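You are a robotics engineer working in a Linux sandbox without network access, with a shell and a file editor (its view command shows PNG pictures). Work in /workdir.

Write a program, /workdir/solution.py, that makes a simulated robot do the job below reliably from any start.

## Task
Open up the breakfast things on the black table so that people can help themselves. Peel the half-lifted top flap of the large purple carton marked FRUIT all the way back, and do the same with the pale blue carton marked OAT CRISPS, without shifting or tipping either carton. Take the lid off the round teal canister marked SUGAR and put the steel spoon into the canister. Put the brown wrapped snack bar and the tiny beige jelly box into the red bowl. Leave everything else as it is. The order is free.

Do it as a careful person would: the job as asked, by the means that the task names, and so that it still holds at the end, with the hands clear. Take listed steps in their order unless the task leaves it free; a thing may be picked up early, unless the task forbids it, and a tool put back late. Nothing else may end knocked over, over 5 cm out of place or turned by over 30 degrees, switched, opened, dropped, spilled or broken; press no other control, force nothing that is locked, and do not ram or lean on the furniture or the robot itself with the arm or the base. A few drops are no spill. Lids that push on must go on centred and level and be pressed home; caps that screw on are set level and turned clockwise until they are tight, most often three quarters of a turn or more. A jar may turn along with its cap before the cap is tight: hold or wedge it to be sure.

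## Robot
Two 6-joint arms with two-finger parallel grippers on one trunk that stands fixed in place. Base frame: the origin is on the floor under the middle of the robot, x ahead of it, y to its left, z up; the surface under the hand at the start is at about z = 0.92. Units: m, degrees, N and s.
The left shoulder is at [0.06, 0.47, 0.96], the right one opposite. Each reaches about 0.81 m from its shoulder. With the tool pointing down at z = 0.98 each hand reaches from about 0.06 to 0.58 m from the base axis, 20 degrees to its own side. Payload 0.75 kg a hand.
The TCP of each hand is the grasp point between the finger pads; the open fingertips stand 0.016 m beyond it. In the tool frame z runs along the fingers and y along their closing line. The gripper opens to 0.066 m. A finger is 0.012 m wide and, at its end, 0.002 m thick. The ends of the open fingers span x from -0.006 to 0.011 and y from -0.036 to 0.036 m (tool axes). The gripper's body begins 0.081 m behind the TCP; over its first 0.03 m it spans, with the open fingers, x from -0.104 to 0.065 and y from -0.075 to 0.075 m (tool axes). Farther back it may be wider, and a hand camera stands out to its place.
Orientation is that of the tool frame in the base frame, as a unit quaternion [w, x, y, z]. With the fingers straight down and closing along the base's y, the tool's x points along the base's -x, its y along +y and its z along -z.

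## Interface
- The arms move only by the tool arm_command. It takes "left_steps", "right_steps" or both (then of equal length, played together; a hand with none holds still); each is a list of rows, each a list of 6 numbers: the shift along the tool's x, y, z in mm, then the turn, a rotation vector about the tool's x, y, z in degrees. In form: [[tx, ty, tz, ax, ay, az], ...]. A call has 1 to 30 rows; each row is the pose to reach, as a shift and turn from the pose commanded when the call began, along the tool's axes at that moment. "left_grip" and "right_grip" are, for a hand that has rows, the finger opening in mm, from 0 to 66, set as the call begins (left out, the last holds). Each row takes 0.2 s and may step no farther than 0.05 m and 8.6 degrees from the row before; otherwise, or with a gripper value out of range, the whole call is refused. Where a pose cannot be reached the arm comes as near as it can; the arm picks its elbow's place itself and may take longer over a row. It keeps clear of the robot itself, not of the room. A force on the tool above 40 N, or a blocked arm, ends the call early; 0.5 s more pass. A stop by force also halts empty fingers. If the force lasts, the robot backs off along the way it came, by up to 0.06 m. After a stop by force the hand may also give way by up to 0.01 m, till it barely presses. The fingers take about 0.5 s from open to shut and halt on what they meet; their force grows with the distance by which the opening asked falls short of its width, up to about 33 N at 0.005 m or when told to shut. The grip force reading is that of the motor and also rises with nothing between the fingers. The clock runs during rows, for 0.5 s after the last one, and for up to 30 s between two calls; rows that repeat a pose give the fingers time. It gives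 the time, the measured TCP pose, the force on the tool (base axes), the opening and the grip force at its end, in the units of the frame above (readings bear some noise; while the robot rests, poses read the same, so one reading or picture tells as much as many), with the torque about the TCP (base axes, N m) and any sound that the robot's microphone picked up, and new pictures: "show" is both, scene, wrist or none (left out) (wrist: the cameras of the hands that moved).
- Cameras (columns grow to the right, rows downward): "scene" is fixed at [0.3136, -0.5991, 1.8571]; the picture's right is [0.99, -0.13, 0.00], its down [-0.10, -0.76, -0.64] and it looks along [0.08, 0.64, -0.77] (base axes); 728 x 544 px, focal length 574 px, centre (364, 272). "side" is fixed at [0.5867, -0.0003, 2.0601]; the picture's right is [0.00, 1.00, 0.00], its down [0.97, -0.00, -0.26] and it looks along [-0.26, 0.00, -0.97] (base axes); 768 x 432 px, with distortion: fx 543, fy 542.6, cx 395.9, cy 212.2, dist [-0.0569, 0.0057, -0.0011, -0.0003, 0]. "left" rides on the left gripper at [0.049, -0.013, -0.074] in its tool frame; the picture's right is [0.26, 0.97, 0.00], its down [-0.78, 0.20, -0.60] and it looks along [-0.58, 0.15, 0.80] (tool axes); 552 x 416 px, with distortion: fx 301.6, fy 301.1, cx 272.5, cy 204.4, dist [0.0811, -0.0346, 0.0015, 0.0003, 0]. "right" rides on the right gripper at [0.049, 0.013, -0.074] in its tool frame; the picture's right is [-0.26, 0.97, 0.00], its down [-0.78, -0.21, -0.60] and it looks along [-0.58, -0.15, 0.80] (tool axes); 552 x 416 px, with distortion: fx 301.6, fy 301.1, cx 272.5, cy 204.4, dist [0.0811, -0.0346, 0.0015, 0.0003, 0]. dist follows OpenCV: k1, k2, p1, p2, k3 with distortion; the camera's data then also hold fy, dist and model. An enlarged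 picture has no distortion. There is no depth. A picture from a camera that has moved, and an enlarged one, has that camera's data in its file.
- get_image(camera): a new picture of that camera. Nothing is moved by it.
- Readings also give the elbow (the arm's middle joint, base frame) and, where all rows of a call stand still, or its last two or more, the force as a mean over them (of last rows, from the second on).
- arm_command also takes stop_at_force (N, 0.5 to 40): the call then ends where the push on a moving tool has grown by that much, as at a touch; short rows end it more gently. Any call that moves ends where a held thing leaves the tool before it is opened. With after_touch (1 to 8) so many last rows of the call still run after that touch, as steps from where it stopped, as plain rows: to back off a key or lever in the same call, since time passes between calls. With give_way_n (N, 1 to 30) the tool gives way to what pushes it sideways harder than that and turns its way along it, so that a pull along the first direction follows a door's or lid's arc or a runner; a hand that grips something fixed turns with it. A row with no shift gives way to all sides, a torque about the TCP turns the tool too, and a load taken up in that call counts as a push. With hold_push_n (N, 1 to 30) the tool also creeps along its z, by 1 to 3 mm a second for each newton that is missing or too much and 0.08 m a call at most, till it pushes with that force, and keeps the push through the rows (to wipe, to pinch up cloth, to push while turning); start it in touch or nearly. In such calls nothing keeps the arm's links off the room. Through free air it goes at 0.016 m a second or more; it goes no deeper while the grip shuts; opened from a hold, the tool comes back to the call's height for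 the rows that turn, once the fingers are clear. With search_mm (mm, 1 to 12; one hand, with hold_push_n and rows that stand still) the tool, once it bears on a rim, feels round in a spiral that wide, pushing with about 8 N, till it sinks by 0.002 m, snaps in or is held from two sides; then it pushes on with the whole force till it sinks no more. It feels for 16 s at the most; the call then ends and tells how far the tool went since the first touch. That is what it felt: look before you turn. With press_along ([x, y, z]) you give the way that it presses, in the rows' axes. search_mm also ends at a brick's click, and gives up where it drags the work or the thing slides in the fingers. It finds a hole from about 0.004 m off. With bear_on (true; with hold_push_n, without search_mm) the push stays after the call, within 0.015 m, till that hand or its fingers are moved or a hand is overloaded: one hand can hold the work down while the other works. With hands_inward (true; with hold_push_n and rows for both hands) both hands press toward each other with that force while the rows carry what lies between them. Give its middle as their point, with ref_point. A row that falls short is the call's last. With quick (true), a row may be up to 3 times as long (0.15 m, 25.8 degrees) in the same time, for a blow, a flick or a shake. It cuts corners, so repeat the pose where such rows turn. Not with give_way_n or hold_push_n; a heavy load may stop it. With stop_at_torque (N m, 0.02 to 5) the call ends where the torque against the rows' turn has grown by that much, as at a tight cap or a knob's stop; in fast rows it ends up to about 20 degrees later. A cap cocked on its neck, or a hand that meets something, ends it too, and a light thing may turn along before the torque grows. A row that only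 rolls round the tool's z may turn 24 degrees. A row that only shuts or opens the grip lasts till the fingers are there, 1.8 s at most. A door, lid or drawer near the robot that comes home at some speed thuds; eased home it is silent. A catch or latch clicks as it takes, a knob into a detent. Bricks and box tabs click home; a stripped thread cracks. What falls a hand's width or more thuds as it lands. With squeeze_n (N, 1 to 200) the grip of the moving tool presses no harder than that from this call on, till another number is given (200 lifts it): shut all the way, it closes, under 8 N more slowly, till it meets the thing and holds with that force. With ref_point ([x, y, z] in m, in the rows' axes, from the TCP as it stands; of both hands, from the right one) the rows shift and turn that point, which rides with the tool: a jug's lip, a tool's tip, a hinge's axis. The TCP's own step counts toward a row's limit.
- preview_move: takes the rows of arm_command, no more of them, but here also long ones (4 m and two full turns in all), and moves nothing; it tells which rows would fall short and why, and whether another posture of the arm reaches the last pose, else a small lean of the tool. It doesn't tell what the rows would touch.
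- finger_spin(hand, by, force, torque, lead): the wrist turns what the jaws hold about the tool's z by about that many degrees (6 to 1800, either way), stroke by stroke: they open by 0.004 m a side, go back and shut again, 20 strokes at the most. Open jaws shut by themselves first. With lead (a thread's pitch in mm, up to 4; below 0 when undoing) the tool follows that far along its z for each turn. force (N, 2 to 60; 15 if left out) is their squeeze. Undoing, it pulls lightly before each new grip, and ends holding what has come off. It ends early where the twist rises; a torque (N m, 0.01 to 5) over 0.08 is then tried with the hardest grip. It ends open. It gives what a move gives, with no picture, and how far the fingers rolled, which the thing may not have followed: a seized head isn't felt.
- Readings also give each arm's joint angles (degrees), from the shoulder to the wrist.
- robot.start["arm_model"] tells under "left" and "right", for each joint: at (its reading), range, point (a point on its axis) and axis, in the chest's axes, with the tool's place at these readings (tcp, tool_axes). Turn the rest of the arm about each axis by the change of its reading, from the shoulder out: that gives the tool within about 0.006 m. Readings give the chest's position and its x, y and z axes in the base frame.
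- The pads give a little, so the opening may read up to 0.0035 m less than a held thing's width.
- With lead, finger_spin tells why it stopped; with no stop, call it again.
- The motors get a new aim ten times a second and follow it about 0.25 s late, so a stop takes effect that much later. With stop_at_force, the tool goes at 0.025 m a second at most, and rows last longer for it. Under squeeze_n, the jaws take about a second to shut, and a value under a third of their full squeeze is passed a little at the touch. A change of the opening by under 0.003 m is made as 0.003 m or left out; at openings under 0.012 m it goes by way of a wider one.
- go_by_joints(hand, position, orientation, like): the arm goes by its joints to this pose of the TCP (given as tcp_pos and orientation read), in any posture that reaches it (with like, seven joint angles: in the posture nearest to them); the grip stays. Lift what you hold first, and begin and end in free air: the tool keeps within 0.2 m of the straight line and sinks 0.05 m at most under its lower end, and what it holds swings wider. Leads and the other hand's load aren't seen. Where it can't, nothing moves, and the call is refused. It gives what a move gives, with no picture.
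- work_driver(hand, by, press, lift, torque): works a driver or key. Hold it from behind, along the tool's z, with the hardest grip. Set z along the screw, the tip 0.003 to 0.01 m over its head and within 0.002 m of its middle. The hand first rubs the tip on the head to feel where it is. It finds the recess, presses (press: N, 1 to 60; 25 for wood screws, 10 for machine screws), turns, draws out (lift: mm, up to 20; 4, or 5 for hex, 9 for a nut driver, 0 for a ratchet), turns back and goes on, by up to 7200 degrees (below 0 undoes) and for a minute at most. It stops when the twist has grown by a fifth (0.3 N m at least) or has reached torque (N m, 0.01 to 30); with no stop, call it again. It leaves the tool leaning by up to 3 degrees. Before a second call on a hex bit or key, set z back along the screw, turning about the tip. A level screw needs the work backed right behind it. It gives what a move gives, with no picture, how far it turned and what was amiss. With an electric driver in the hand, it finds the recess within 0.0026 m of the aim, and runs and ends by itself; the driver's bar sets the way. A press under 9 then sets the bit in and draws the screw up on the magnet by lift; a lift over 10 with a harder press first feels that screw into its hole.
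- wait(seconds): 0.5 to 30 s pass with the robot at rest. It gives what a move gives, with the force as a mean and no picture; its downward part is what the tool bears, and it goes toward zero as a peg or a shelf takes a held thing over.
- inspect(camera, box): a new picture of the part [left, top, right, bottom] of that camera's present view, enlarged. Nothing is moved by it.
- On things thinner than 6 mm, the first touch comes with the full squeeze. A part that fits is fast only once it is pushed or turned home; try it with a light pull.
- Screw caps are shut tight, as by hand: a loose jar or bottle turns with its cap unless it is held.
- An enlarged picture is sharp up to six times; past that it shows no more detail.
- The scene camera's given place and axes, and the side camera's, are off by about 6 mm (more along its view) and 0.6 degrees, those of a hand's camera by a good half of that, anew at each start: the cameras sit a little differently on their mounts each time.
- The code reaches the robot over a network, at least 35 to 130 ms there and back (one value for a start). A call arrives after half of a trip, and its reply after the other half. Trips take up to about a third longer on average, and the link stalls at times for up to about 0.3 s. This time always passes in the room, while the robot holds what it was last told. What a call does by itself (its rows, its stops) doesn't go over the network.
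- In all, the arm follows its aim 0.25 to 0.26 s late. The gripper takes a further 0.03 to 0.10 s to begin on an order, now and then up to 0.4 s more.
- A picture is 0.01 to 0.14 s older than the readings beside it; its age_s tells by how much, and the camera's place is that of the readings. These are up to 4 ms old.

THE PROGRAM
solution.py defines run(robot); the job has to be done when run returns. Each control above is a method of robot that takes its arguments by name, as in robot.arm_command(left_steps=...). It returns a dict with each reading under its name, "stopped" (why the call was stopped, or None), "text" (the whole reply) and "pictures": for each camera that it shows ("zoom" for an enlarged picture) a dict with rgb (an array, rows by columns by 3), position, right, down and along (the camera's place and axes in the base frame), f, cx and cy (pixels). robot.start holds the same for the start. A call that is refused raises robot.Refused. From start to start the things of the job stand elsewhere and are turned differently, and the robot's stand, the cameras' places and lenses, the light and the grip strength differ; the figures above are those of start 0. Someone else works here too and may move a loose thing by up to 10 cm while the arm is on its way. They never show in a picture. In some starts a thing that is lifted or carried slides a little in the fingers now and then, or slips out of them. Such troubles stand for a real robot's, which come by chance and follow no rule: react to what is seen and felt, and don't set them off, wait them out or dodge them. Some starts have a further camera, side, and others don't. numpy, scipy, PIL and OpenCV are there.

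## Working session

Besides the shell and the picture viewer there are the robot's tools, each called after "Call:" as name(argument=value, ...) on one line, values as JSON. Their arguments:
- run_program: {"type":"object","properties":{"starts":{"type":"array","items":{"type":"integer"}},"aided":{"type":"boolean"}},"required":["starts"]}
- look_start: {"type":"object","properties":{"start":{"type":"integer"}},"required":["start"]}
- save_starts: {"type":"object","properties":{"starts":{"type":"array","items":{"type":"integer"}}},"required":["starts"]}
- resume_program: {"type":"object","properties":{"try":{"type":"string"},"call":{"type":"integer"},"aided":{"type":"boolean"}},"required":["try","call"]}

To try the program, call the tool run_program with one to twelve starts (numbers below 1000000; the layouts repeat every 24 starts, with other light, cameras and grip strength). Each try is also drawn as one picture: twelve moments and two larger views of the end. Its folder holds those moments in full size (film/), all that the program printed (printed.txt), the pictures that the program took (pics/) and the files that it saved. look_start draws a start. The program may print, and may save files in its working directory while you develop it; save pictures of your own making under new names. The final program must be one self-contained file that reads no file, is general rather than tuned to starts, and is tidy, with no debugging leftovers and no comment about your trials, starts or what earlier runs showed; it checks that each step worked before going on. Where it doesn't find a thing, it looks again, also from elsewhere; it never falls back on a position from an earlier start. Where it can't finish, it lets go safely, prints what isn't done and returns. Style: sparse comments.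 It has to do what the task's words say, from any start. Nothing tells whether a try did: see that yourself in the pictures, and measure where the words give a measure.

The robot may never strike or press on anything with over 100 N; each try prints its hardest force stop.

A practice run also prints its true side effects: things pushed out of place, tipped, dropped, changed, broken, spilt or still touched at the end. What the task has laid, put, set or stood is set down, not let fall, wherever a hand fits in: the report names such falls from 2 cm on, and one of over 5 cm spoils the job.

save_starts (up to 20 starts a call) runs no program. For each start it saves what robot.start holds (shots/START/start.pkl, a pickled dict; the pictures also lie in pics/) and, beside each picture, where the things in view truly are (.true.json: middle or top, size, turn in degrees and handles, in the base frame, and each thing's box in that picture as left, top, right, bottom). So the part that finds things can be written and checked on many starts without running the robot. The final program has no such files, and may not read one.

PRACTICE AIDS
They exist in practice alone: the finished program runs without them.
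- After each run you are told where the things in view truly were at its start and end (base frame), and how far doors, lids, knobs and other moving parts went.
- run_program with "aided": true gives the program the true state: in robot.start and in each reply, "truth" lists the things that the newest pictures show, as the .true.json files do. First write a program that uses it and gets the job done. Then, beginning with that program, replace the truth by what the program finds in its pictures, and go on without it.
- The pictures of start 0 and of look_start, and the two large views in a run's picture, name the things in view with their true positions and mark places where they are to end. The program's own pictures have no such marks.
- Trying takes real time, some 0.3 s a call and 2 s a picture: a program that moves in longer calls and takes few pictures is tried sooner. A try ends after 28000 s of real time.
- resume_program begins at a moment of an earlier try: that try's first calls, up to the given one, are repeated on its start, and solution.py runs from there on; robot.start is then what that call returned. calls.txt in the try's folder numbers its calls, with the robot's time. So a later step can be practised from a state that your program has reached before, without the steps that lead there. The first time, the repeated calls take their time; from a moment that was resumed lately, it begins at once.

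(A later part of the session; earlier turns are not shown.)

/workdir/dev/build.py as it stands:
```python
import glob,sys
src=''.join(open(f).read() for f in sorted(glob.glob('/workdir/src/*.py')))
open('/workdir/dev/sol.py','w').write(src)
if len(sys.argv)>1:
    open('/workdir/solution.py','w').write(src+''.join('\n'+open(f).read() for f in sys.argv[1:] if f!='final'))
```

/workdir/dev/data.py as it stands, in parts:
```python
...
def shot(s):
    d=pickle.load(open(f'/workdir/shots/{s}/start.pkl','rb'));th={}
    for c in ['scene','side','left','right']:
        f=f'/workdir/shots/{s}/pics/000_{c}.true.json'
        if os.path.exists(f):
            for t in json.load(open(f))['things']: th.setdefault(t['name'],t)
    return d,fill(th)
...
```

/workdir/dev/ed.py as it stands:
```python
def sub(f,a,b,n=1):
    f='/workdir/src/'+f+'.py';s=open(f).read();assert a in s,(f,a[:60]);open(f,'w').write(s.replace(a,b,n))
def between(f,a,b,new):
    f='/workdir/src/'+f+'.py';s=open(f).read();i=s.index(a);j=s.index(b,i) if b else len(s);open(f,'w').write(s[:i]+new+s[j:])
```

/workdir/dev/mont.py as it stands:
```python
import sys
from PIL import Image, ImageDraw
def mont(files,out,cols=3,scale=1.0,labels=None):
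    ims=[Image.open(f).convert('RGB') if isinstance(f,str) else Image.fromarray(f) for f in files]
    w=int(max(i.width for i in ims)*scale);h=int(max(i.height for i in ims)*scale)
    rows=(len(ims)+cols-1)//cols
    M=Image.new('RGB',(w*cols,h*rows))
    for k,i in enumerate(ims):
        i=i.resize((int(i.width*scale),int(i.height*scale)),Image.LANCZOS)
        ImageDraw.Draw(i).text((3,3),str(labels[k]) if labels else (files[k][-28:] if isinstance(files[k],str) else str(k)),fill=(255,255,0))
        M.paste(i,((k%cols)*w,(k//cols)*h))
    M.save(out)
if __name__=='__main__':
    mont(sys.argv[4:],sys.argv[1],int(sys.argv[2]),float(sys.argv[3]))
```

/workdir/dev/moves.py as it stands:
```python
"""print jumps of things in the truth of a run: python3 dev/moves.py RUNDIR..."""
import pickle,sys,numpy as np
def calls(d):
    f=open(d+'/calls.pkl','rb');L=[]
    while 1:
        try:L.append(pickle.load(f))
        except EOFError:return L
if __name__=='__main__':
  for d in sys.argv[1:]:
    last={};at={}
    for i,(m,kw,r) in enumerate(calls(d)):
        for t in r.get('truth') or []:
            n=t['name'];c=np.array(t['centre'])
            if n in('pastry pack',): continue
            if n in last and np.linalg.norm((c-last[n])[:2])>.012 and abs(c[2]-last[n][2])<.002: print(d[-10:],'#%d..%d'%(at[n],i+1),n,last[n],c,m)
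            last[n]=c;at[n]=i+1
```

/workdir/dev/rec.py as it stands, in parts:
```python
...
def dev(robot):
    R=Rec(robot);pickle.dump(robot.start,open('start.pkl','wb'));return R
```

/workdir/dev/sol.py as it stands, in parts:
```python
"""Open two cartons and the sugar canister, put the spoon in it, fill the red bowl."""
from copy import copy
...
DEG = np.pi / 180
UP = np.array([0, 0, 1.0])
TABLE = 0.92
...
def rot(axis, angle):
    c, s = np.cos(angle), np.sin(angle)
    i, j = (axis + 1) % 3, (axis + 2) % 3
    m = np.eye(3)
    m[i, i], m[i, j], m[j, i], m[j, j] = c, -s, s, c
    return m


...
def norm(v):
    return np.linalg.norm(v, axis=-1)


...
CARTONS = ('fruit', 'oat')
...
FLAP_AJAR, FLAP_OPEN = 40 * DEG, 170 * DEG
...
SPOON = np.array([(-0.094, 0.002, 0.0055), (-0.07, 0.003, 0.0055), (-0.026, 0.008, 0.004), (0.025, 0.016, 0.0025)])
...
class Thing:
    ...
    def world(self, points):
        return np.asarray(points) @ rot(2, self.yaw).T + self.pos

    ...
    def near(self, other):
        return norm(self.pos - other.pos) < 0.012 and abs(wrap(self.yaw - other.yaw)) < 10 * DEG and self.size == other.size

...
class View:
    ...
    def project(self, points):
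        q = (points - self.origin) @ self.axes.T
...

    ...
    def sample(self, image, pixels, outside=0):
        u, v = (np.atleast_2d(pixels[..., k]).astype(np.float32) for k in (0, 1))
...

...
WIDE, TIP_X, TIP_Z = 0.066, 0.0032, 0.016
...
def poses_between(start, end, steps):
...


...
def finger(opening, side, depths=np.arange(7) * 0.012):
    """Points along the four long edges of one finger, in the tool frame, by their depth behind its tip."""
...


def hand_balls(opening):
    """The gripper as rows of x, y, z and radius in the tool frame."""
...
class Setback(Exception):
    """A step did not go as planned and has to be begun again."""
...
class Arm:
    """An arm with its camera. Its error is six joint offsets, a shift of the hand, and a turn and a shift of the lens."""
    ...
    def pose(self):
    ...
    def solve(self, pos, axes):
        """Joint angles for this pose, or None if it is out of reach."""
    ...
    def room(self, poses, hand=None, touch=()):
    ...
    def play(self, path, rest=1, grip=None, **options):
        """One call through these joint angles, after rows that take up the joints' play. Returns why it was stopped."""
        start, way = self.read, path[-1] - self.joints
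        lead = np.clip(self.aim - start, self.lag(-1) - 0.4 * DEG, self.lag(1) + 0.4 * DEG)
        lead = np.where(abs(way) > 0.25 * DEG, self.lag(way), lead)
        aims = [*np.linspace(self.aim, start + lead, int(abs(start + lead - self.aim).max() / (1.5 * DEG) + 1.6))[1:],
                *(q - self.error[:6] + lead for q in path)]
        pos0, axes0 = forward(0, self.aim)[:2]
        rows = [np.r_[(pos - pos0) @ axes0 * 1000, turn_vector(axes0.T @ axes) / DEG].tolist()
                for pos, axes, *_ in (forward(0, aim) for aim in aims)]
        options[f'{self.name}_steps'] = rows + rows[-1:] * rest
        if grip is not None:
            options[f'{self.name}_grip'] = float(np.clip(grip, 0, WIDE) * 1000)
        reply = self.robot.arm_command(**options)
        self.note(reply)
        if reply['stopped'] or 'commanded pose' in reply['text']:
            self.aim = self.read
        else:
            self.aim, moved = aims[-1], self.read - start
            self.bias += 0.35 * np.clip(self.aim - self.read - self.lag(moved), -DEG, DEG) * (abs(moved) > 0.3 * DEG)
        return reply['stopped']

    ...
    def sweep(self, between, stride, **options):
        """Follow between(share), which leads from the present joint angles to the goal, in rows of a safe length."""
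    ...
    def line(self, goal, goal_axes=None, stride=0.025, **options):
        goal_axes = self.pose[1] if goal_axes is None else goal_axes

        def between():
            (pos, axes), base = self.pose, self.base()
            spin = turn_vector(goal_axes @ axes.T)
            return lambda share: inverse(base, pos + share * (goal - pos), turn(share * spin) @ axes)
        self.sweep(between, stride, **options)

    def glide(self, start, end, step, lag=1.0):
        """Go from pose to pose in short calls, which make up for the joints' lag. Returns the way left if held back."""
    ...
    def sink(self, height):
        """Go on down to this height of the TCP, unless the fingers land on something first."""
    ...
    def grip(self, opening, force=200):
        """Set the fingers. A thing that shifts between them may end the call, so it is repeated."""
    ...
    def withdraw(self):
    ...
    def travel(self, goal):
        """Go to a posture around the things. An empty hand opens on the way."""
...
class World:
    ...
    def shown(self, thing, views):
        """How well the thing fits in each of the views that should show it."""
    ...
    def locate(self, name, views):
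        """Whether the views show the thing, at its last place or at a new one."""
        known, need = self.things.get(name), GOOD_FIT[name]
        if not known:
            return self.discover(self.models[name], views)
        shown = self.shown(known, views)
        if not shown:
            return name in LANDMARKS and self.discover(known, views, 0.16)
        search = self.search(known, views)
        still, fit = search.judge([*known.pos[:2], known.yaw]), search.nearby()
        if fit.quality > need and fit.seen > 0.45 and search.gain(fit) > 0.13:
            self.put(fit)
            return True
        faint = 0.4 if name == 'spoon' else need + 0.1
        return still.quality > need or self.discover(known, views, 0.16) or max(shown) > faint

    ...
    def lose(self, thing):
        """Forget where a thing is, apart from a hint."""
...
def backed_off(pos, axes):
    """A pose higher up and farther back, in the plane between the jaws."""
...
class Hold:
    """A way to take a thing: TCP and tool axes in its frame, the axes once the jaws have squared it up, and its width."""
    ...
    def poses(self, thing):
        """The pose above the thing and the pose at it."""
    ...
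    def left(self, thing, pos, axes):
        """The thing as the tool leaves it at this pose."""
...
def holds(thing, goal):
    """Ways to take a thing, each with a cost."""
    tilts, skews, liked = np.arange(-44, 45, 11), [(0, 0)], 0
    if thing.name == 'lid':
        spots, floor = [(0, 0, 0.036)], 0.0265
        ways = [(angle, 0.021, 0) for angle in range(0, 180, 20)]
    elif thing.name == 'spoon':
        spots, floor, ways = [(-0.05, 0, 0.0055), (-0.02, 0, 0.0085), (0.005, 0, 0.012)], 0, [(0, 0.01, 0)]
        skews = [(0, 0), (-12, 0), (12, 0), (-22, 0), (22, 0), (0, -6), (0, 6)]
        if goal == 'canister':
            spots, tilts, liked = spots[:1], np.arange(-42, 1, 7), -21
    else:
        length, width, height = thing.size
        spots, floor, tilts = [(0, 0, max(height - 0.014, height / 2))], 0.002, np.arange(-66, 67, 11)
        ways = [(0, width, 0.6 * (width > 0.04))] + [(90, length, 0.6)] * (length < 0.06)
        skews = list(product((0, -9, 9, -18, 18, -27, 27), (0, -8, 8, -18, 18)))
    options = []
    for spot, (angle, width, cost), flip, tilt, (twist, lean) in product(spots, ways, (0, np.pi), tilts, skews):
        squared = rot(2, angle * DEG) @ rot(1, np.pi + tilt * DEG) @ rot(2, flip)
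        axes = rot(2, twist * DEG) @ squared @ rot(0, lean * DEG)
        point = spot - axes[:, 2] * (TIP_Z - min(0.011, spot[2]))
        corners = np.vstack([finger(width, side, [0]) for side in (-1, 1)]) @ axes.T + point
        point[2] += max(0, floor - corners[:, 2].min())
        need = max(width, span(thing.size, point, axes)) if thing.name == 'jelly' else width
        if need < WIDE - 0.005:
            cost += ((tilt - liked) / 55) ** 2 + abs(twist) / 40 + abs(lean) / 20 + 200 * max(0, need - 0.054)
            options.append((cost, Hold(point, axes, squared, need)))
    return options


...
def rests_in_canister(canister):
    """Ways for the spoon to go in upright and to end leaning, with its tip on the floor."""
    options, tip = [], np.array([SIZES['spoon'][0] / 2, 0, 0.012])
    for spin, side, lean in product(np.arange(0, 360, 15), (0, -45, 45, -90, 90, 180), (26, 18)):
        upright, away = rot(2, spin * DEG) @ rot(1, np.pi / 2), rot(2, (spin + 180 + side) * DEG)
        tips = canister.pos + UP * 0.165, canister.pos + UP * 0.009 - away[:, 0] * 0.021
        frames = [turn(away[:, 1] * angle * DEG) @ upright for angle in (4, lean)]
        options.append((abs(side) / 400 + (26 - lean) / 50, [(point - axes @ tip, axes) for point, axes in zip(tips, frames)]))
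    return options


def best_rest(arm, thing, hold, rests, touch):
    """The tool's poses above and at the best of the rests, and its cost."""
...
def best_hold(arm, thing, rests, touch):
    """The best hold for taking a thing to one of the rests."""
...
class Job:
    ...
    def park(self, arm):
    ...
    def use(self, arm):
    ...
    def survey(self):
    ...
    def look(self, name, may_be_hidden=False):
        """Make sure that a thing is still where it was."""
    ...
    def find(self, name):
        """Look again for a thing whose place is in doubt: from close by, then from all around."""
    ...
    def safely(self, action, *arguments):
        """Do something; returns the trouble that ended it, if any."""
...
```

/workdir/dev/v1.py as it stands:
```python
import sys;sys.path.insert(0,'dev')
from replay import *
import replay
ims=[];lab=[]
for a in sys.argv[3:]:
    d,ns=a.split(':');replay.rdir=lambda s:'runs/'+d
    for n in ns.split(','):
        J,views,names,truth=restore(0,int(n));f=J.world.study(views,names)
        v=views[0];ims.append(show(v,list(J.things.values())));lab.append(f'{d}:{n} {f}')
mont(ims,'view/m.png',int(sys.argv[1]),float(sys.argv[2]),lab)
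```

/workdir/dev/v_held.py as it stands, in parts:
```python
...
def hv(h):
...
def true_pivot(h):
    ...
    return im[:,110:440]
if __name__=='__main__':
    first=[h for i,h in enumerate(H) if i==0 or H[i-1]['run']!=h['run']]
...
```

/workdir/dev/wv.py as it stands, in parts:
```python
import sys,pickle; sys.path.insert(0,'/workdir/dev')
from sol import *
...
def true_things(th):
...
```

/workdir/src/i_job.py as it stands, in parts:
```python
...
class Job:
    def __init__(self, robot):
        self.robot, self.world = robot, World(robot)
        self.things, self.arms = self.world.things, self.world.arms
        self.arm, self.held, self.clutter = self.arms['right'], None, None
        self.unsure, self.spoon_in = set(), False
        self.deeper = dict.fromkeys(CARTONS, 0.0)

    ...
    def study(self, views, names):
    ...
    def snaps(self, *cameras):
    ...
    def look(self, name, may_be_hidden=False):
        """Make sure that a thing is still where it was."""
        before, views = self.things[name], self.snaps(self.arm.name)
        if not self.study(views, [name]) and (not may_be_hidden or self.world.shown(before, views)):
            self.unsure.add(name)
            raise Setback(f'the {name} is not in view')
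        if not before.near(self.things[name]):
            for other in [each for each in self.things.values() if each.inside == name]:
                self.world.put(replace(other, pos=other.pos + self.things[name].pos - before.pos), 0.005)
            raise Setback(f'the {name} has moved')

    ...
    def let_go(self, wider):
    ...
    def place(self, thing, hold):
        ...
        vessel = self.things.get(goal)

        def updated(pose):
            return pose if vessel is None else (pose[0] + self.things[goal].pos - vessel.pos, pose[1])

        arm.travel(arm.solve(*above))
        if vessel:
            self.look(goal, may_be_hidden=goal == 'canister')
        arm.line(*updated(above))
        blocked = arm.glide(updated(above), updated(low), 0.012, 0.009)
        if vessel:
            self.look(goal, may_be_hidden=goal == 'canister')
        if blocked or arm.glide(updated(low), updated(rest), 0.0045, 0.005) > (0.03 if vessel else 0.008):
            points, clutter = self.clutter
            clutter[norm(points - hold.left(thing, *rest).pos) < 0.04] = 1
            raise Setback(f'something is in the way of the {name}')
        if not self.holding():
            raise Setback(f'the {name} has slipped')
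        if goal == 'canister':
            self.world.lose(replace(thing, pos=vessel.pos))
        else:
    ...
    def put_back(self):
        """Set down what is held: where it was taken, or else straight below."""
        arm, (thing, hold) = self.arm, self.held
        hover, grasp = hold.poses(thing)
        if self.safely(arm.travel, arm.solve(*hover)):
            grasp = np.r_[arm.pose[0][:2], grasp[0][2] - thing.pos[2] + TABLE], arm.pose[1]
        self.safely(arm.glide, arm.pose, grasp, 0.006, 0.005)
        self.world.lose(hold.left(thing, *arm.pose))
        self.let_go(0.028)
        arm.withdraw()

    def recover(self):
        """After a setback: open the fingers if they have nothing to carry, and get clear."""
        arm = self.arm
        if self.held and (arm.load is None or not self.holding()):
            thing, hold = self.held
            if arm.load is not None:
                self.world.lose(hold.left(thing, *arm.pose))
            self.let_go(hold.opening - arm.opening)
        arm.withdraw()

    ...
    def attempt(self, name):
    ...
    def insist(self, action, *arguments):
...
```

View /workdir/view/m.png

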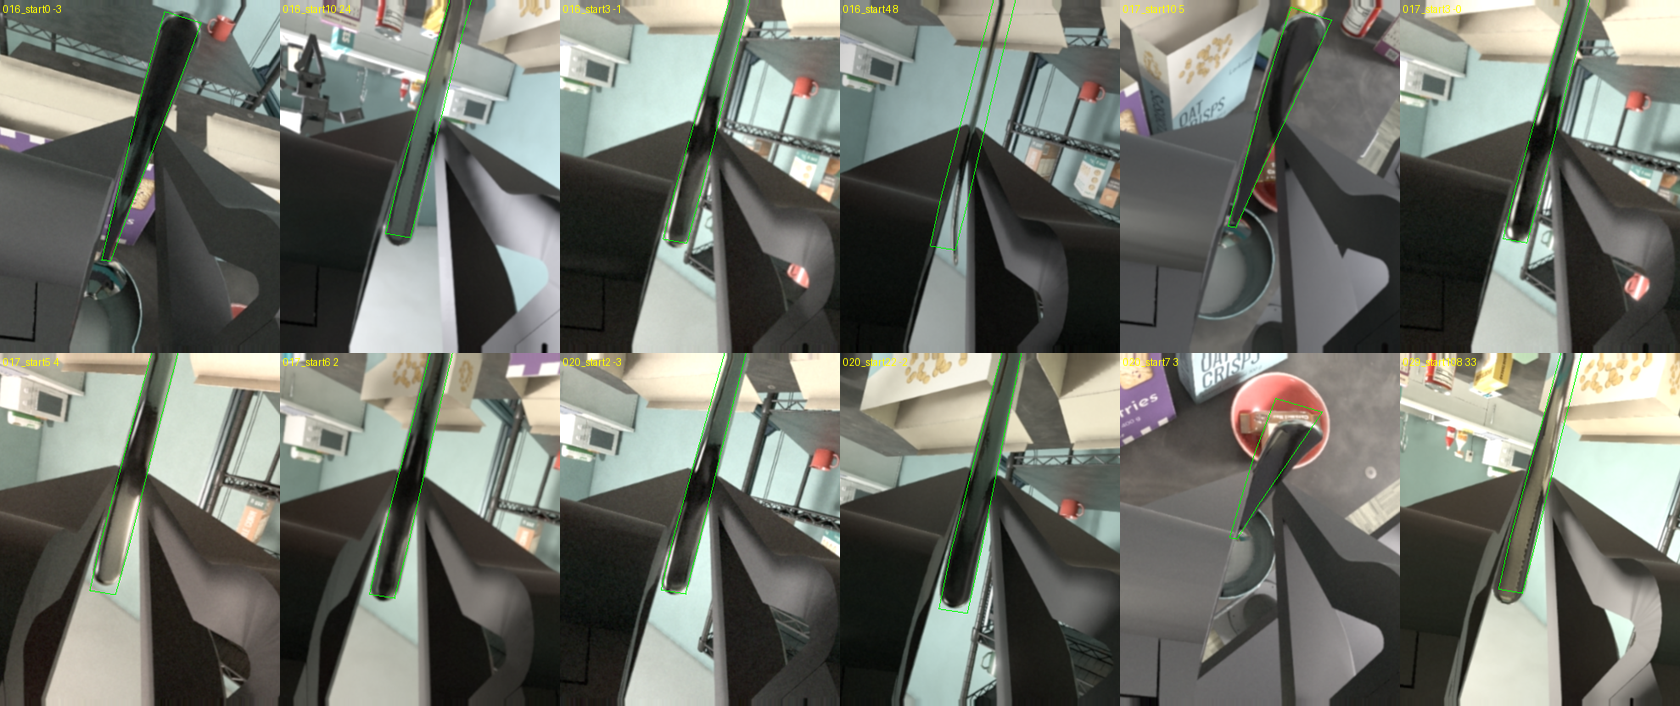

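```bash
cd /workdir && cat dev/data.py | head -20; cat > dev/t_spoonhold.py <<'E'
"""which spoon holds reach into the canister"""
import sys;sys.path.insert(0,'/workdir/dev')
from wv import *
import sol,re,inspect
from multiprocessing import Pool
src=inspect.getsource(sol.holds);src2=inspect.getsource(sol.rests_in_canister)
def one(a):
    lay,x,leans,lift=a
    z=float(np.interp(x,SPOON[:,0],SPOON[:,1]))+0.001
    exec(src.replace('spots[:1], np.arange(-42, 1, 7), -21','[(%f,0,%f)], np.arange(-56, 1, 7), -28'%(x,z)),sol.__dict__)
    exec(src2.replace('(26, 18)',leans).replace('0.009',str(lift)),sol.__dict__)
    st,th=shot(lay);R=type('R',(),dict(start=st))();J=Job(R);J.things.update(true_things(th))
    J.things['canister'].covered=False
    for n in CARTONS: J.things[n].flap=FLAP_OPEN
    arm=J.arms['left'];t=J.things['spoon'];rests=sol.rests_in_canister(J.things['canister'])
    h=sol.best_hold(arm,t,rests,('canister',))
    if not h: return '--'
    del J.things['spoon'];way,c=best_rest(arm,t,h,rests,('canister',))
    fr=way[1][1]@h.squared.T;gap=arm.room(poses_between(*way,3),hand_balls(h.width+0.01))
    return '%s%d/%d/%d'%('f' if h.squared[0,0]>0 else 'n',round(np.degrees(np.arcsin(h.squared[0,2]))),round(np.degrees(np.arccos(-fr[2,0]))),gap*1e3)
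if __name__=='__main__':
    for x,leans,lift in eval(sys.argv[1]):
        print(x,leans,lift,' '.join(Pool(2).map(one,[(l,x,leans,lift) for l in range(24)])),flush=True)
E
time OMP_NUM_THREADS=1 timeout 560 python3 dev/t_spoonhold.py "[(-0.05,'(26,18)',0.009),(-0.03,'(26,18,10)',0.009),(-0.02,'(26,18,10)',0.012)]"
```

```text
import pickle, json, os, numpy as np
def shot(s):
    d=pickle.load(open(f'/workdir/shots/{s}/start.pkl','rb'));th={}
    for c in ['scene','side','left','right']:
        f=f'/workdir/shots/{s}/pics/000_{c}.true.json'
        if os.path.exists(f):
            for t in json.load(open(f))['things']: th.setdefault(t['name'],t)
    return d,fill(th)
def fill(th):
    for n,f,dx,sz in(('pastry box','pastry box flap',.0265,[.235,.053,.191]),('oat cereal box','oat cereal box flap',.0245,[.186,.049,.198])):
        if n not in th and f in th:
            p=th[f]['pivot'];th[n]=dict(name=n,centre=[p[0]-dx,p[1],.92+sz[2]/2],size=sz,yaw=-90)
    if 'lid' not in th and 'canister' in th:
        c=th['canister']['centre'];th['lid']=dict(name='lid',centre=[c[0],c[1],1.063],size=[.112,.112,.044],foot_top_z=[1.041,1.085],yaw=0)
    return th
-0.05 (26,18) 0.009 n21/18/16 f28/18/15 f28/18/15 f28/18/15 f28/18/15 f7/18/6 f28/18/15 n42/18/14 n14/18/17 n0/18/7 n21/18/16 f28/18/15 f28/18/15 n0/18/6 n28/18/16 n7/18/13 n7/18/13 f28/18/15 f28/18/15 f7/18/6 f14/18/10 n14/18/17 f35/18/15 f35/18/15
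-0.03 (26,18,10) 0.009 n28/18/17 f35/18/18 f35/18/18 f35/18/18 f35/18/18 n14/26/2 f35/18/18 f42/18/20 n21/18/9 -- n28/18/17 f35/18/18 f35/18/18 n7/26/2 n28/18/17 n14/26/2 n28/18/17 f35/18/18 f35/18/18 -- f28/18/12 n21/18/9 f35/18/17 f35/18/18
-0.02 (26,18,10) 0.012 n28/26/7 f35/26/11 f35/26/11 f35/26/11 f35/26/11 n14/26/5 f35/26/11 n49/18/19 n21/26/7 n14/26/4 n28/26/7 n35/18/15 f35/26/11 n14/26/5 n35/18/16 n21/26/7 f28/26/4 f35/26/11 f35/26/11 n14/26/4 f35/26/11 n21/26/7 f35/26/11 f35/26/11
real	4m28.034s
user	7m30.257s
sys	0m0.599s
```

```bash
cd /workdir && cat > dev/e14.py <<'E'
def run(robot):
    """dev: at which squeeze does the spoon pivot, by grip point and tilt"""
    R=dev(robot);J=Job(R);J.survey();J.use(J.arms['left']);arm=J.arm;name='spoon'
    def mk(x,tilt,flip):
        spot=np.array([x,0,np.interp(x,SPOON[:,0],SPOON[:,1])+0.0003]);sq=rot(1,np.pi+tilt*DEG)@rot(2,flip)
        point=spot-sq[:,2]*(TIP_Z-min(0.011,spot[2]));c=np.vstack([finger(0.01,s,[0]) for s in(-1,1)])@sq.T+point
        point[2]+=max(0,-c[:,2].min());return Hold(point,sq,sq,0.01)
    def cycle(x,tilt):
        J.unsure.add(name);J.find(name);t=J.things[name]
        hs=[h for h in(mk(x,tilt,0),mk(x,tilt,np.pi)) if arm.room(h.poses(t),hand_balls(.038),('table','spoon'))>0.002]
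        if not hs: return print(x,tilt,'no way')
        hold=min(hs,key=lambda h:abs(arm.solve(*h.poses(t)[1])[5]))
        arm.travel(arm.solve(*hold.poses(t)[0]));J.look(name)
        hover,grasp=hold.poses(J.things[name]);half=poses_between(hover,grasp,2)[1]
        arm.line(*half,grip=hold.opening);arm.glide(half,grasp,0.005,0.005);arm.sink(grasp[0][2]-0.0005);low=arm.pose
        arm.grip(0,200);o=arm.opening;arm.play([arm.solve(low[0]+UP*0.011,low[1]),arm.solve(low[0]+UP*0.022,low[1])]);out=[]
        for f in(200,14,9,6,4,2.5,1.5):
            arm.grip(0,f);T=R.truth['spoon'];out.append('%.0f:%d/%d'%(R.last['left_grasp_force'],T.get('tilt',0),round(T['centre'][2]*1e3-929)))
            if T['centre'][2]<0.941 and f<200 and T.get('tilt',0)>9 or arm.opening<0.001: break
        print(x,tilt,'flip%d o%.1f'%(hold.squared[0,0]>0,o*1e3),' '.join(out))
        arm.play([arm.solve(low[0]+UP*0.011,low[1]),arm.solve(low[0]+UP*0.001,low[1])]);arm.grip(0.038);arm.line(*backed_off(*arm.pose))
    for tilt in(-21,-35,0):
        for x in(-0.05,-0.035,-0.02,-0.005):
            if J.safely(cycle,x,tilt): arm.grip(0.038);J.safely(J.recover)
    J.park(arm)
E
python3 dev/build.py dev/rec.py dev/e14.py
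```

```text
(no output)
```

Call:
run_program(starts=[108,10], aided=true)

```text
start 108: the program ran to its end; ended at 418 s after 316 calls; force stops 0; side effects: pastry box flap was not taken as far as it goes; oat box flap was not taken as far as it goes; picture: runs/030_start108/film.png
truly, at the start (base frame, m): pastry box flap middle [0.569, 0.13, 1.13], turned to 39.6 degrees (shut 0.0, open 170.0); oat cereal box flap middle [0.569, -0.12, 1.135], turned to 39.8 degrees (shut 0.0, open 170.0); canister middle [0.369, 0.059, 0.987], turned -79.0 degrees; spoon middle [0.379, 0.319, 0.929], turned -115.0 degrees; snack bar middle [0.382, -0.261, 0.931], turned -106.0 degrees; bowl middle [0.381, -0.096, 0.946], turned 94.0 degrees; jelly box middle [0.49, -0.304, 0.945], turned -10.0 degrees; raisin box middle [0.397, -0.738, 0.987], turned 0.0 degrees; sponge middle [0.62, -0.445, 0.936]; can of soup middle [0.528, -0.74, 0.975], turned -70.0 degrees; camera power brick middle [0.645, 0.435, 0.935], turned -90.0 degrees; shortbread box middle [0.633, -0.625, 0.957], turned -87.0 degrees; right table drawer middle [0.475, -0.53, 0.781], slid to 0.0 (shut 0.0, open 0.33); lid middle [0.369, 0.059, 1.063], turned -79.0 degrees; pastry pack middle [0.578, 0.184, 0.994], turned -90.0 degrees; camera mains cord middle [0.466, 0.524, 0.761]
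truly, at the end (base frame, m): pastry box flap middle [0.568, 0.13, 1.127], turned to 33.8 degrees (shut 0.0, open 170.0); oat cereal box flap middle [0.569, -0.12, 1.135], turned to 39.8 degrees (shut 0.0, open 170.0); canister middle [0.369, 0.059, 0.987], turned -79.0 degrees; spoon middle [0.439, 0.251, 0.929], turned -133.0 degrees; snack bar middle [0.382, -0.261, 0.931], turned -106.0 degrees; bowl middle [0.381, -0.096, 0.946], turned 94.0 degrees; jelly box middle [0.49, -0.304, 0.945], turned -10.0 degrees; raisin box middle [0.397, -0.738, 0.987], turned 0.0 degrees; sponge middle [0.62, -0.445, 0.936]; can of soup middle [0.528, -0.74, 0.975], turned -70.0 degrees; camera power brick middle [0.645, 0.435, 0.935], turned -90.0 degrees; shortbread box middle [0.633, -0.625, 0.957], turned -87.0 degrees; right table drawer middle [0.475, -0.53, 0.781], slid to 0.0 (shut 0.0, open 0.33); lid middle [0.369, 0.059, 1.063], turned -79.0 degrees; pastry pack middle [0.579, 0.184, 0.994], turned -90.0 degrees; camera mains cord middle [0.466, 0.524, 0.761]
truly, parts that move: pastry box flap turns from 0 (shut) to 170 (open) degrees: 39.6 at the start, 33.8 to 39.6 on the way, 33.8 at the end; oat cereal box flap turns from 0 (shut) to 170 (open) degrees: 39.8 at the start, 39.8 to 39.8 on the way, 39.8 at the end; right table drawer slides from 0 (shut) to 330 (open) mm: 0 at the start, 0 to 0 on the way, 0 at the end; left table drawer slides from 0 (shut) to 330 (open) mm: 0 at the start, 0 to 0 on the way, 0 at the end
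-0.05 -21 flip1 o0.0 22:17/0
-0.035 -21 flip1 o8.4 27:18/24 17:14/0
-0.02 -21 flip1 o7.1 27:89/28 14:90/27 9:90/28 7:90/28 6:90/28 3:90/29 3:90/29
-0.005 -21 flip1 o5.6 27:16/24 14:17/25 8:17/26 6:18/26 7:18/27 4:88/34 3:87/34
-0.05 -35 flip1 o9.9 27:4/23 14:4/23 9:14/15 6:14/16 6:14/16 3:14/16 3:14/16
-0.035 -35 flip1 o9.0 27:4/23 14:4/24 9:14/16 6:15/17 6:15/17 4:15/17 3:15/18
-0.02 -35 no way
-0.005 -35 no way
-0.05 0 flip1 o9.9 27:4/25 14:5/24 8:13/15 6:14/15 6:14/16 4:14/16 3:14/16
-0.035 0 flip1 o9.0 28:4/25 15:14/16 9:15/17 6:15/17 7:15/18 4:15/18 4:16/18
-0.02 0 flip1 o7.7 27:3/25 14:3/26 9:17/20 6:17/20 6:17/21 4:18/21 4:18/21
-0.005 0 flip1 o5.3 27:1/24 14:1/25 8:1/26 6:1/27 5:1/27 3:13/26 3:13/26

start 10: the program ran to its end; ended at 233 s after 193 calls; force stops 0; side effects: pastry box flap was not taken as far as it goes; oat box flap was not taken as far as it goes; picture: runs/030_start10/film.png
truly, at the start (base frame, m): pastry box flap middle [0.552, 0.099, 1.13], turned to 39.6 degrees (shut 0.0, open 170.0); oat cereal box flap middle [0.552, -0.151, 1.135], turned to 39.8 degrees (shut 0.0, open 170.0); canister middle [0.362, 0.041, 0.987], turned 130.0 degrees; spoon middle [0.342, 0.276, 0.929], turned 158.0 degrees; snack bar middle [0.378, -0.337, 0.931], turned -118.0 degrees; bowl middle [0.362, -0.144, 0.946], turned 98.0 degrees; jelly box middle [0.6, -0.306, 0.945], turned -18.0 degrees; raisin box middle [0.347, -0.688, 0.987], turned 0.0 degrees; can of soup middle [0.478, -0.69, 0.975], turned -70.0 degrees; sponge middle [0.57, -0.395, 0.936]; shortbread box middle [0.583, -0.575, 0.957], turned -87.0 degrees; camera power brick middle [0.595, 0.485, 0.935], turned -90.0 degrees; rice cake box middle [0.365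, -0.816, 1.005], turned -96.0 degrees; right table drawer middle [0.425, -0.48, 0.781], slid to 0.0 (shut 0.0, open 0.33); pastry pack middle [0.539, 0.153, 0.994], turned -90.0 degrees; camera mains cord middle [0.416, 0.574, 0.761]
truly, at the end (base frame, m): pastry box flap middle [0.552, 0.099, 1.13], turned to 39.6 degrees (shut 0.0, open 170.0); oat cereal box flap middle [0.552, -0.151, 1.135], turned to 39.8 degrees (shut 0.0, open 170.0); canister middle [0.362, 0.041, 0.987], turned 130.0 degrees; spoon middle [0.345, 0.276, 0.929], turned 159.0 degrees; snack bar middle [0.378, -0.337, 0.931], turned -118.0 degrees; bowl middle [0.362, -0.144, 0.946], turned 98.0 degrees; jelly box middle [0.6, -0.306, 0.945], turned -18.0 degrees; raisin box middle [0.347, -0.688, 0.987], turned 0.0 degrees; can of soup middle [0.478, -0.69, 0.975], turned -70.0 degrees; sponge middle [0.57, -0.395, 0.936]; shortbread box middle [0.583, -0.575, 0.957], turned -87.0 degrees; camera power brick middle [0.595, 0.485, 0.935], turned -90.0 degrees; rice cake box middle [0.365, -0.816, 1.005], turned -96.0 degrees; right table drawer middle [0.425, -0.48, 0.781], slid to 0.0 (shut 0.0, open 0.33); pastry pack middle [0.539, 0.153, 0.994], turned -90.0 degrees; camera mains cord middle [0.416, 0.574, 0.761]
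truly, parts that move: pastry box flap turns from 0 (shut) to 170 (open) degrees: 39.6 at the start, 39.6 to 39.6 on the way, 39.6 at the end; oat cereal box flap turns from 0 (shut) to 170 (open) degrees: 39.8 at the start, 39.8 to 39.8 on the way, 39.8 at the end; right table drawer slides from 0 (shut) to 330 (open) mm: 0 at the start, 0 to 0 on the way, 0 at the end; left table drawer slides from 0 (shut) to 330 (open) mm: 0 at the start, 0 to 0 on the way, 0 at the end
-0.05 -21 no way
-0.035 -21 no way
-0.02 -21 no way
-0.005 -21 flip1 o6.5 23:2/22 14:2/22 10:3/24 7:14/22 5:18/22 3:19/23 4:19/23
-0.05 -35 no way
-0.035 -35 no way
-0.02 -35 no way
-0.005 -35 no way
-0.05 0 flip1 o10.2 23:0/23 14:6/19 10:12/14 7:12/14 5:12/14 3:12/15 3:13/15
-0.035 0 flip1 o9.3 22:1/24 14:14/16 9:14/16 7:14/17 5:15/17 2:15/17 3:15/18
-0.02 0 flip1 o7.7 23:4/22 14:4/23 10:15/18 8:15/18 5:16/19 2:16/19 3:16/19
-0.005 0 flip1 o6.5 23:1/23 14:1/24 10:1/25 6:2/25 5:19/23 3:19/23 3:19/23
```

```bash
cd /workdir && python3 - <<'E'
import sys;sys.path.insert(0,'/workdir/dev')
from moves import *
from scipy.spatial.transform import Rotation as Ro
L=calls('/workdir/runs/030_start108');k=0
for i,(m,kw,r) in enumerate(L):
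    if m=='arm_command' and kw.get('left_grip')==0 and L[i-1][0]=='arm_command' and L[i-1][2]['left_opening']>0.03:
        k+=1
        if k>5: break
        for j in (i-3,i-2,i-1,i,i+1,i+2):
            r=L[j][2];T=[t for t in r['truth'] if t['name']=='spoon'][0]
            print(j+1,np.round(np.array(r['left_tcp_pos'])*1e3,1),np.round(r['left_force']),'o%.1f'%(r['left_opening']*1e3),T['centre'],T['yaw'],T.get('tilt'),T['foot_top_z'],r['stopped'] or '')
        print(r['left_joint angles'])
print(T)
E
grep study runs/030_start108/dev.txt | sed -n 2,8p | cut -c1-90; python3 dev/build.py final; python3 dev/v1.py 3 1 029_start108:322 030_start108:$(grep study runs/030_start108/dev.txt | sed -n 3p | sed 's/ *study\([0-9]*\) .*/\1/')
```

```text
31 [401.2 371.7 944.6] [2. 1. 6.] o38.1 [0.418, 0.252, 0.929] -111.0 17 [0.914, 0.944] 
32 [400.3 370.  939.4] [-1.  1.  4.] o38.1 [0.418, 0.252, 0.929] -111.0 17 [0.914, 0.944] 
33 [400.4 370.  936.1] [3. 2. 6.] o38.1 [0.418, 0.252, 0.929] -111.0 17 [0.914, 0.944] 
34 [399.8 369.5 935.4] [ 2. -1.  6.] o0.0 [0.418, 0.252, 0.929] -111.0 17 [0.914, 0.944] 
35 [403.  370.3 958.7] [-1. -0. -9.] o0.0 [0.418, 0.252, 0.929] -111.0 17 [0.914, 0.944] 
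36 [403.2 370.1 959.1] [  0.   0. -10.] o0.0 [0.418, 0.252, 0.929] -111.0 17 [0.914, 0.944] 
[6.5, 7.9, 0.0, 101.9, 17.9, 79.9, 69.7]
55 [431.5 290.6 939.8] [4. 0. 7.] o38.1 [0.418, 0.252, 0.929] -111.0 17 [0.914, 0.944] 
56 [431.3 289.8 935.8] [3. 1. 6.] o38.1 [0.418, 0.252, 0.929] -111.0 17 [0.914, 0.944] 
57 [431.2 288.9 933.4] [3. 0. 4.] o38.1 [0.418, 0.252, 0.929] -111.0 17 [0.914, 0.944] 
58 [431.  288.4 933.1] [ 0. -0.  7.] o8.4 [0.419, 0.251, 0.929] -110.0 18 [0.914, 0.944] 
59 [432.8 288.6 956.1] [ 1.  0. -9.] o8.4 [0.42, 0.252, 0.952] -110.0 18 [0.936, 0.968] 
60 [432.9 288.5 957.3] [ 7. -3. -4.] o8.7 [0.421, 0.251, 0.953] -110.0 18 [0.937, 0.969] 
[17.0, 15.5, 0.0, 91.5, 19.3, 78.2, 82.1]
81 [456.4 270.3 939. ] [1. 0. 6.] o38.1 [0.452, 0.247, 0.929] -103.0 14 [0.915, 0.943] 
82 [457.  270.1 934.6] [ 4. -2.  6.] o38.1 [0.452, 0.247, 0.929] -103.0 14 [0.915, 0.943] 
83 [457.8 269.1 933. ] [1. 0. 6.] o38.1 [0.452, 0.247, 0.929] -103.0 14 [0.915, 0.943] 
84 [457.9 269.1 932.8] [2. 0. 6.] o7.1 [0.454, 0.247, 0.929] -104.0 15 [0.915, 0.943] 
85 [460.  269.  957.8] [ 4. -2. -6.] o1.5 [0.453, 0.248, 0.959] -111.0 87 [0.936, 0.981] 
86 [459.9 269.  959.3] [ 7. -2. -5.] o1.5 [0.453, 0.248, 0.957] -111.0 89 [0.923, 0.992] 
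[18.4, 18.0, 0.0, 87.2, 19.7, 74.4, 94.4]
111 [448.5 260.2 943.6] [4. 0. 7.] o38.1 [0.444, 0.25, 0.929] -120.0 14 [0.915, 0.943] 
112 [447.7 260.1 939.4] [ 4. -0.  6.] o38.1 [0.444, 0.25, 0.929] -120.0 14 [0.915, 0.943] 
113 [447.2 258.6 934.5] [ 4. -0.  6.] o38.1 [0.444, 0.25, 0.929] -120.0 14 [0.915, 0.943] 
114 [447.  257.3 933.7] [ 4. -2.  7.] o5.6 [0.443, 0.25, 0.929] -120.0 16 [0.915, 0.944] 
115 [448.3 259.2 956.9] [-0.  0. -9.] o5.6 [0.445, 0.252, 0.952] -121.0 16 [0.937, 0.968] 
116 [448.5 259.1 957.6] [ 0. -1. -9.] o5.6 [0.445, 0.252, 0.953] -121.0 16 [0.937, 0.969] 
[20.4, 21.1, 0.0, 82.8, 18.4, 81.7, 81.4]
141 [477.2 297.6 941.9] [ 5. -0.  6.] o38.1 [0.434, 0.256, 0.929] -137.0 4 [0.919, 0.939] 
142 [475.6 295.2 937.9] [5. 0. 5.] o38.1 [0.434, 0.256, 0.929] -137.0 4 [0.919, 0.939] 
143 [474.5 295.2 933.3] [6. 0. 5.] o38.1 [0.434, 0.256, 0.929] -137.0 4 [0.919, 0.939] 
144 [474.  295.3 932.7] [ 7. -0.  6.] o9.9 [0.434, 0.256, 0.929] -137.0 4 [0.919, 0.939] 
145 [476.3 294.8 955.1] [-3.  1. -9.] o9.9 [0.436, 0.256, 0.951] -137.0 4 [0.941, 0.962] 
146 [476.7 294.7 955.6] [-1.  0. -8.] o9.9 [0.436, 0.255, 0.952] -137.0 4 [0.941, 0.963] 
[12.0, 35.4, 0.0, 64.1, 25.9, 103.3, 58.5]
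{'name': 'spoon', 'centre': [0.436, 0.255, 0.952], 'size': [0.189, 0.039, 0.018], 'yaw': -137.0, 'tilt': 4, 'foot_top_z': [0.941, 0.963], 'handles': [[0.455, 0.273, 0.952]]}
  study20 ['spoon', ''] found ['spoon'] :: spoon 2,2/1 cpu0.5
  study24 ['spoon'] found ['spoon'] :: spoon 2,3/1 cpu0.5
  study43 ['spoon', ''] found ['spoon'] :: spoon 1,2/-1 cpu2.1
  study47 ['spoon'] found ['spoon'] :: spoon 2,2/-1 cpu0.5
  study69 ['spoon', ''] found ['spoon'] :: spoon 2,2/2 cpu0.6
  study73 ['spoon'] found ['spoon'] :: spoon 2,2/2 cpu0.6
  study100 ['spoon', ''] found ['spoon'] :: spoon 1,3/2 cpu0.6
```

```bash
cd /workdir && cat > dev/t_est.py <<'E'
import sys;sys.path.insert(0,'/workdir/dev')
from v_held import *
PROF=np.array([(-0.088,0.002,0.0057),(-0.07,0.003,0.0056),(-0.05,0.0053,0.005),(-0.026,0.008,0.0041),(0.0,0.012,0.003),(0.025,0.016,0.0025)])
def est(h,prof=PROF,pw=0.5,full=False):
    v=hv(h);x=np.linspace(-0.086,0.022,37);z,half=(np.interp(x,prof[:,0],prof[:,k]) for k in(1,2))
    edge=np.vstack([np.c_[x,s*half,z] for s in(-1,1)]);spot=np.array([-0.05,0,0.0053])
    ends=v.project((edge[[0,36]]-h['point'])@h['squared']);n=(ends[1]-ends[0])[::-1]*[1,-1];n/=norm(n)
    gx,gy=(cv2.Sobel(v.tone,-1,*k)/8 for k in((1,0),(0,1)));slope=np.minimum(norm(gx*n[0]+gy*n[1]),0.6)**pw*~v.hidden
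    G=np.array(list(product(np.arange(-10,56,2.5),np.arange(-12,13,4),np.arange(-3,3.1,0.75),np.arange(-.75,.8,.25))))
    R=Rotation.from_euler('zy',np.c_[G[:,2],G[:,0]],degrees=True).as_matrix()
    P=np.einsum('gij,gpj->gpi',R,edge-spot+np.c_[G[:,1],G[:,3],0*G[:,3]][:,None]/1e3)+spot
    px=v.project((P-h['point'])@h['squared']);S=v.sample(slope,px,-1);seen=S>=0
    sc=(np.maximum(S,0).sum(1)+0.25*(~seen).sum(1))/S.shape[1]-(G**2/np.array([60,25,6,2])**2).sum(1)*0.05
    k=sc.argmax();return G[k],sc[k],(P[k]-h['point'])@h['squared'],sc[abs(G[:,0]-G[k,0])>12].max()
if __name__=='__main__':
    E=[]
    for i,h in enumerate(H):
        if h['opening']<0.004: continue
        g,sc,P,s2=est(h);t=true_pivot(h);E.append((g[0]-t[0],h['squared'][0,0]>0))
        if abs(g[0]-t[0])>7 or t[0]>10: print(i,h['run'],h['n'],'flip%d'%(h['squared'][0,0]>0),'true %.0f s%.0f'%t[:2],'est',g,'%.2f %.2f'%(sc,s2))
    E=np.array(E)
    for f in(0,1): e=E[E[:,1]==f,0];print(f,len(e),e.mean().round(1),e.std().round(1))
E
OMP_NUM_THREADS=1 python3 dev/t_est.py
```

```text
0 016_start0 417 flip0 true -3 s0 est [5. 8. 0. 0.] 0.76 0.73
2 016_start10 367 flip1 true 24 s4 est [ -5.   -12.     1.5    0.75] 0.65 0.64
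3 016_start10 380 flip1 true 18 s2 est [ -5.  -12.    1.5   0.5] 0.66 0.65
4 016_start3 300 flip1 true -1 s-3 est [22.5  -8.   -2.25  0.  ] 0.70 0.69
5 016_start3 313 flip1 true -0 s-2 est [ 27.5  -12.    -3.    -0.25] 0.69 0.67
10 017_start3 329 flip1 true -0 s0 est [ 27.5  -12.    -3.    -0.25] 0.69 0.67
11 017_start3 344 flip1 true -0 s-0 est [ 27.5  -12.    -3.    -0.25] 0.68 0.66
12 017_start5 387 flip1 true 4 s-1 est [-10.   -8.    0.    0.5] 0.63 0.61
13 017_start5 390 flip1 true 5 s-1 est [-10.   -8.    0.    0.5] 0.63 0.60
14 017_start6 339 flip1 true 2 s-3 est [-7.5  -8.    0.75  0.25] 0.67 0.67
15 017_start6 354 flip1 true 3 s-2 est [-5.  -8.   1.5  0. ] 0.65 0.65
16 020_start2 477 flip1 true -3 s2 est [-10.   -12.     0.75  -0.25] 0.66 0.65
18 020_start22 423 flip1 true -2 s1 est [10.   0.  -1.5  0.5] 0.65 0.65
19 020_start22 439 flip1 true -1 s2 est [15.   0.  -1.5  0.5] 0.65 0.64
21 020_start7 402 flip0 true 2 s4 est [ 10.   -12.     3.     0.75] 0.60 0.52
22 020_start8 481 flip0 true -0 s-1 est [ 7.5   4.    0.75 -0.75] 0.76 0.74
24 021_start11 312 flip1 true -0 s1 est [-7.5 -8.   1.5  0. ] 0.67 0.67
25 021_start11 328 flip1 true 0 s-0 est [20.    0.   -2.25 -0.25] 0.67 0.66
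26 021_start12 315 flip1 true 4 s1 est [-10.   -12.     1.5   -0.25] 0.67 0.67
27 021_start12 331 flip1 true 3 s0 est [-10.   -12.     0.75   0.25] 0.68 0.67
28 021_start13 312 flip0 true -5 s-2 est [ 7.5  12.    1.5  -0.75] 0.69 0.65
29 021_start13 328 flip0 true -7 s-1 est [ 5.    4.    0.75 -0.75] 0.71 0.67
31 021_start15 328 flip0 true -0 s-6 est [  7.5  -12.     3.     0.75] 0.66 0.63
32 021_start16 315 flip1 true -0 s2 est [ -7.5 -12.    0.    0.5] 0.66 0.63
36 022_start17 315 flip1 true 5 s0 est [-7.5 -8.   1.5 -0.5] 0.65 0.63
37 022_start17 331 flip1 true 6 s1 est [-10.   -8.    1.5  -0.5] 0.64 0.63
38 022_start18 327 flip1 true -0 s-3 est [12.5   0.   -0.75  0.25] 0.63 0.63
39 022_start18 343 flip1 true -0 s-2 est [12.5   0.   -0.75  0.25] 0.63 0.62
40 022_start19 313 flip1 true -2 s0 est [-10.    -8.     3.    -0.75] 0.60 0.59
41 022_start19 318 flip1 true 5 s-2 est [ -7.5  -12.     3.    -0.75] 0.59 0.58
42 022_start23 317 flip1 true -3 s-1 est [20.   -8.   -2.25 -0.5 ] 0.66 0.64
43 022_start23 333 flip1 true -2 s-0 est [20.   -4.   -1.5  -0.25] 0.65 0.62
46 022_start25 369 flip1 true 8 s6 est [-10.   -12.     2.25   0.5 ] 0.65 0.63
47 022_start25 385 flip1 true 8 s5 est [-7.5  -8.    1.5   0.75] 0.63 0.62
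48 022_start27 315 flip1 true -0 s1 est [ 22.5 -12.   -3.   -0.5] 0.69 0.67
51 022_start44 336 flip1 true 1 s0 est [ -7.5  -12.    -0.75   0.25] 0.65 0.62
52 023_start49 319 flip1 true -2 s0 est [-10.   -12.     2.25   0.  ] 0.58 0.57
53 023_start49 335 flip1 true -1 s-0 est [-10.   -12.     2.25   0.  ] 0.57 0.56
55 023_start50 613 flip1 true -3 s2 est [10.    0.   -1.5   0.25] 0.56 0.56
57 023_start52 335 flip1 true 1 s-8 est [12.5 -8.  -1.5  0. ] 0.65 0.65
58 023_start53 318 flip0 true 2 s1 est [10.    0.    2.25  0.75] 0.71 0.70
68 024_start72 568 flip0 true -1 s-1 est [10.    4.    3.   -0.75] 0.71 0.70
69 024_start75 555 flip1 true -2 s2 est [  7.5  -12.     0.75  -0.75] 0.56 0.55
71 029_start108 344 flip1 true 33 s9 est [30.   0.  -3.   0.5] 0.69 0.66
72 029_start108 360 flip1 true 50 s12 est [55.   -4.   -0.75  0.75] 0.59 0.54
73 029_start110 319 flip0 true 4 s-5 est [12.5  -4.    2.25  0.  ] 0.76 0.73
0 26 4.6 4.5
1 46 0.1 14.7
```

```bash
cd /workdir && python3 - <<'E'
import sys;sys.path.insert(0,'/workdir/dev')
from ed import *
sub('g_world',"faint = 0.4 if name == 'spoon' else need + 0.1","faint = need + 0.1 if known.covered and name != 'spoon' else 0.4")
sub('i_job','''        """Make sure that a thing is still where it was."""
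        before, views = self.things[name], self.snaps(self.arm.name)
        if not self.study(views, [name]) and (not may_be_hidden or self.world.shown(before, views)):
            self.unsure.add(name)
''','''        """Make sure that a thing is still where it was. One that was missed and then found there again is just hard to see."""
        before, views = self.things[name], self.snaps(self.arm.name)
        faint = name in self.missed and before.near(self.missed[name])
        if not self.study(views, [name]) and not faint and (not may_be_hidden or self.world.shown(before, views)):
            self.unsure.add(name)
            self.missed[name] = before
''')
sub('i_job',"self.unsure, self.spoon_in = set(), False","self.unsure, self.missed, self.spoon_in = set(), {}, False")
sub('i_job',"""        arm.line(*updated(above))
""","""        arm.line(*updated(above))
        if goal == 'canister':
            for force in (2, 2, 200):  # a spoon that has turned in the fingers swings plumb in a light grip
                arm.grip(0, force)
""")
between('i_job',"        if self.safely(arm.travel, arm.solve(*hover)):","    def recover(self):","""        if not self.insist(arm.travel, arm.solve(*hover)):
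            grasp = np.r_[arm.pose[0][:2], grasp[0][2] - thing.pos[2] + TABLE], arm.pose[1]
        if self.held:
            self.safely(arm.glide, arm.pose, grasp, 0.006, 0.005)
            self.world.lose(hold.left(thing, *arm.pose))
            self.let_go(0.028)
            arm.withdraw()

""")
sub('h_plan','''"""Ways for the spoon to go in upright and to end leaning, with its tip on the floor."""''','''"""Ways for the spoon to go in upright, with room on the side to which it may droop, and to end leaning on its tip."""''')
sub('h_plan',"tips = canister.pos + UP * 0.165, ","tips = canister.pos + UP * 0.165 + upright[:, 2] * 0.02, ")
sub('f_arm',"""        if reply['stopped'] or 'commanded pose' in reply['text']:""","""        if reply['stopped'] or 'commanded pose' in reply['text'] or abs(aims[-1] - self.read).max() > 10 * DEG:""")
sub('f_arm',"""axes)
        self.sweep(between, stride, **options)""","""axes)
        if min(between()(share)[4] for share in np.linspace(0.1, 1, 10)) < 6 * DEG:
            raise Setback(f'the {self.name} wrist would pass its dead point')
        self.sweep(between, stride, **options)""")
E
sed -n '/def put_back/,/def recover/p' src/i_job.py
cat > dev/e15.py <<'E'
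def run(robot):
    """dev: lid and spoon only; the spoon is lifted in a weak grip, so that it pivots"""
    R=dev(robot);J=Job(R);line,grip=Arm.line,Arm.grip
    def tl(): T=R.truth['spoon'];return 't%d y%d %s'%(T.get('tilt',0),T['yaw'],T['centre'])
    def weak(arm,*a,**k):
        w=J.held and J.held[0].name=='spoon' and k.get('stride')==0.015
        if w: grip(arm,0,5)
        line(arm,*a,**k)
        if w: grip(arm,0,200);print('lifted',tl())
    def g(arm,o,f=200):
        if f==2 : print(' before',tl())
        grip(arm,o,f)
        if f==2 : print(' after',tl(),arm.opening,R.last['left_grasp_force'])
    Arm.line,Arm.grip=weak,g
    J.survey();J.attempt('lid');J.attempt('spoon');print(J.spoon_in);J.park(J.arm)
E
python3 dev/build.py final && OMP_NUM_THREADS=1 python3 dev/dry.py 2>&1 | awk '{print $NF}' | sort | uniq -c; python3 dev/build.py dev/rec.py dev/e15.py
```

```text
    def put_back(self):
        """Set down what is held: where it was taken, or else straight below."""
        arm, (thing, hold) = self.arm, self.held
        hover, grasp = hold.poses(thing)
        if not self.insist(arm.travel, arm.solve(*hover)):
            grasp = np.r_[arm.pose[0][:2], grasp[0][2] - thing.pos[2] + TABLE], arm.pose[1]
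        if self.held:
            self.safely(arm.glide, arm.pose, grasp, 0.006, 0.005)
            self.world.lose(hold.left(thing, *arm.pose))
            self.let_go(0.028)
            arm.withdraw()

    def recover(self):
     24 done.
```

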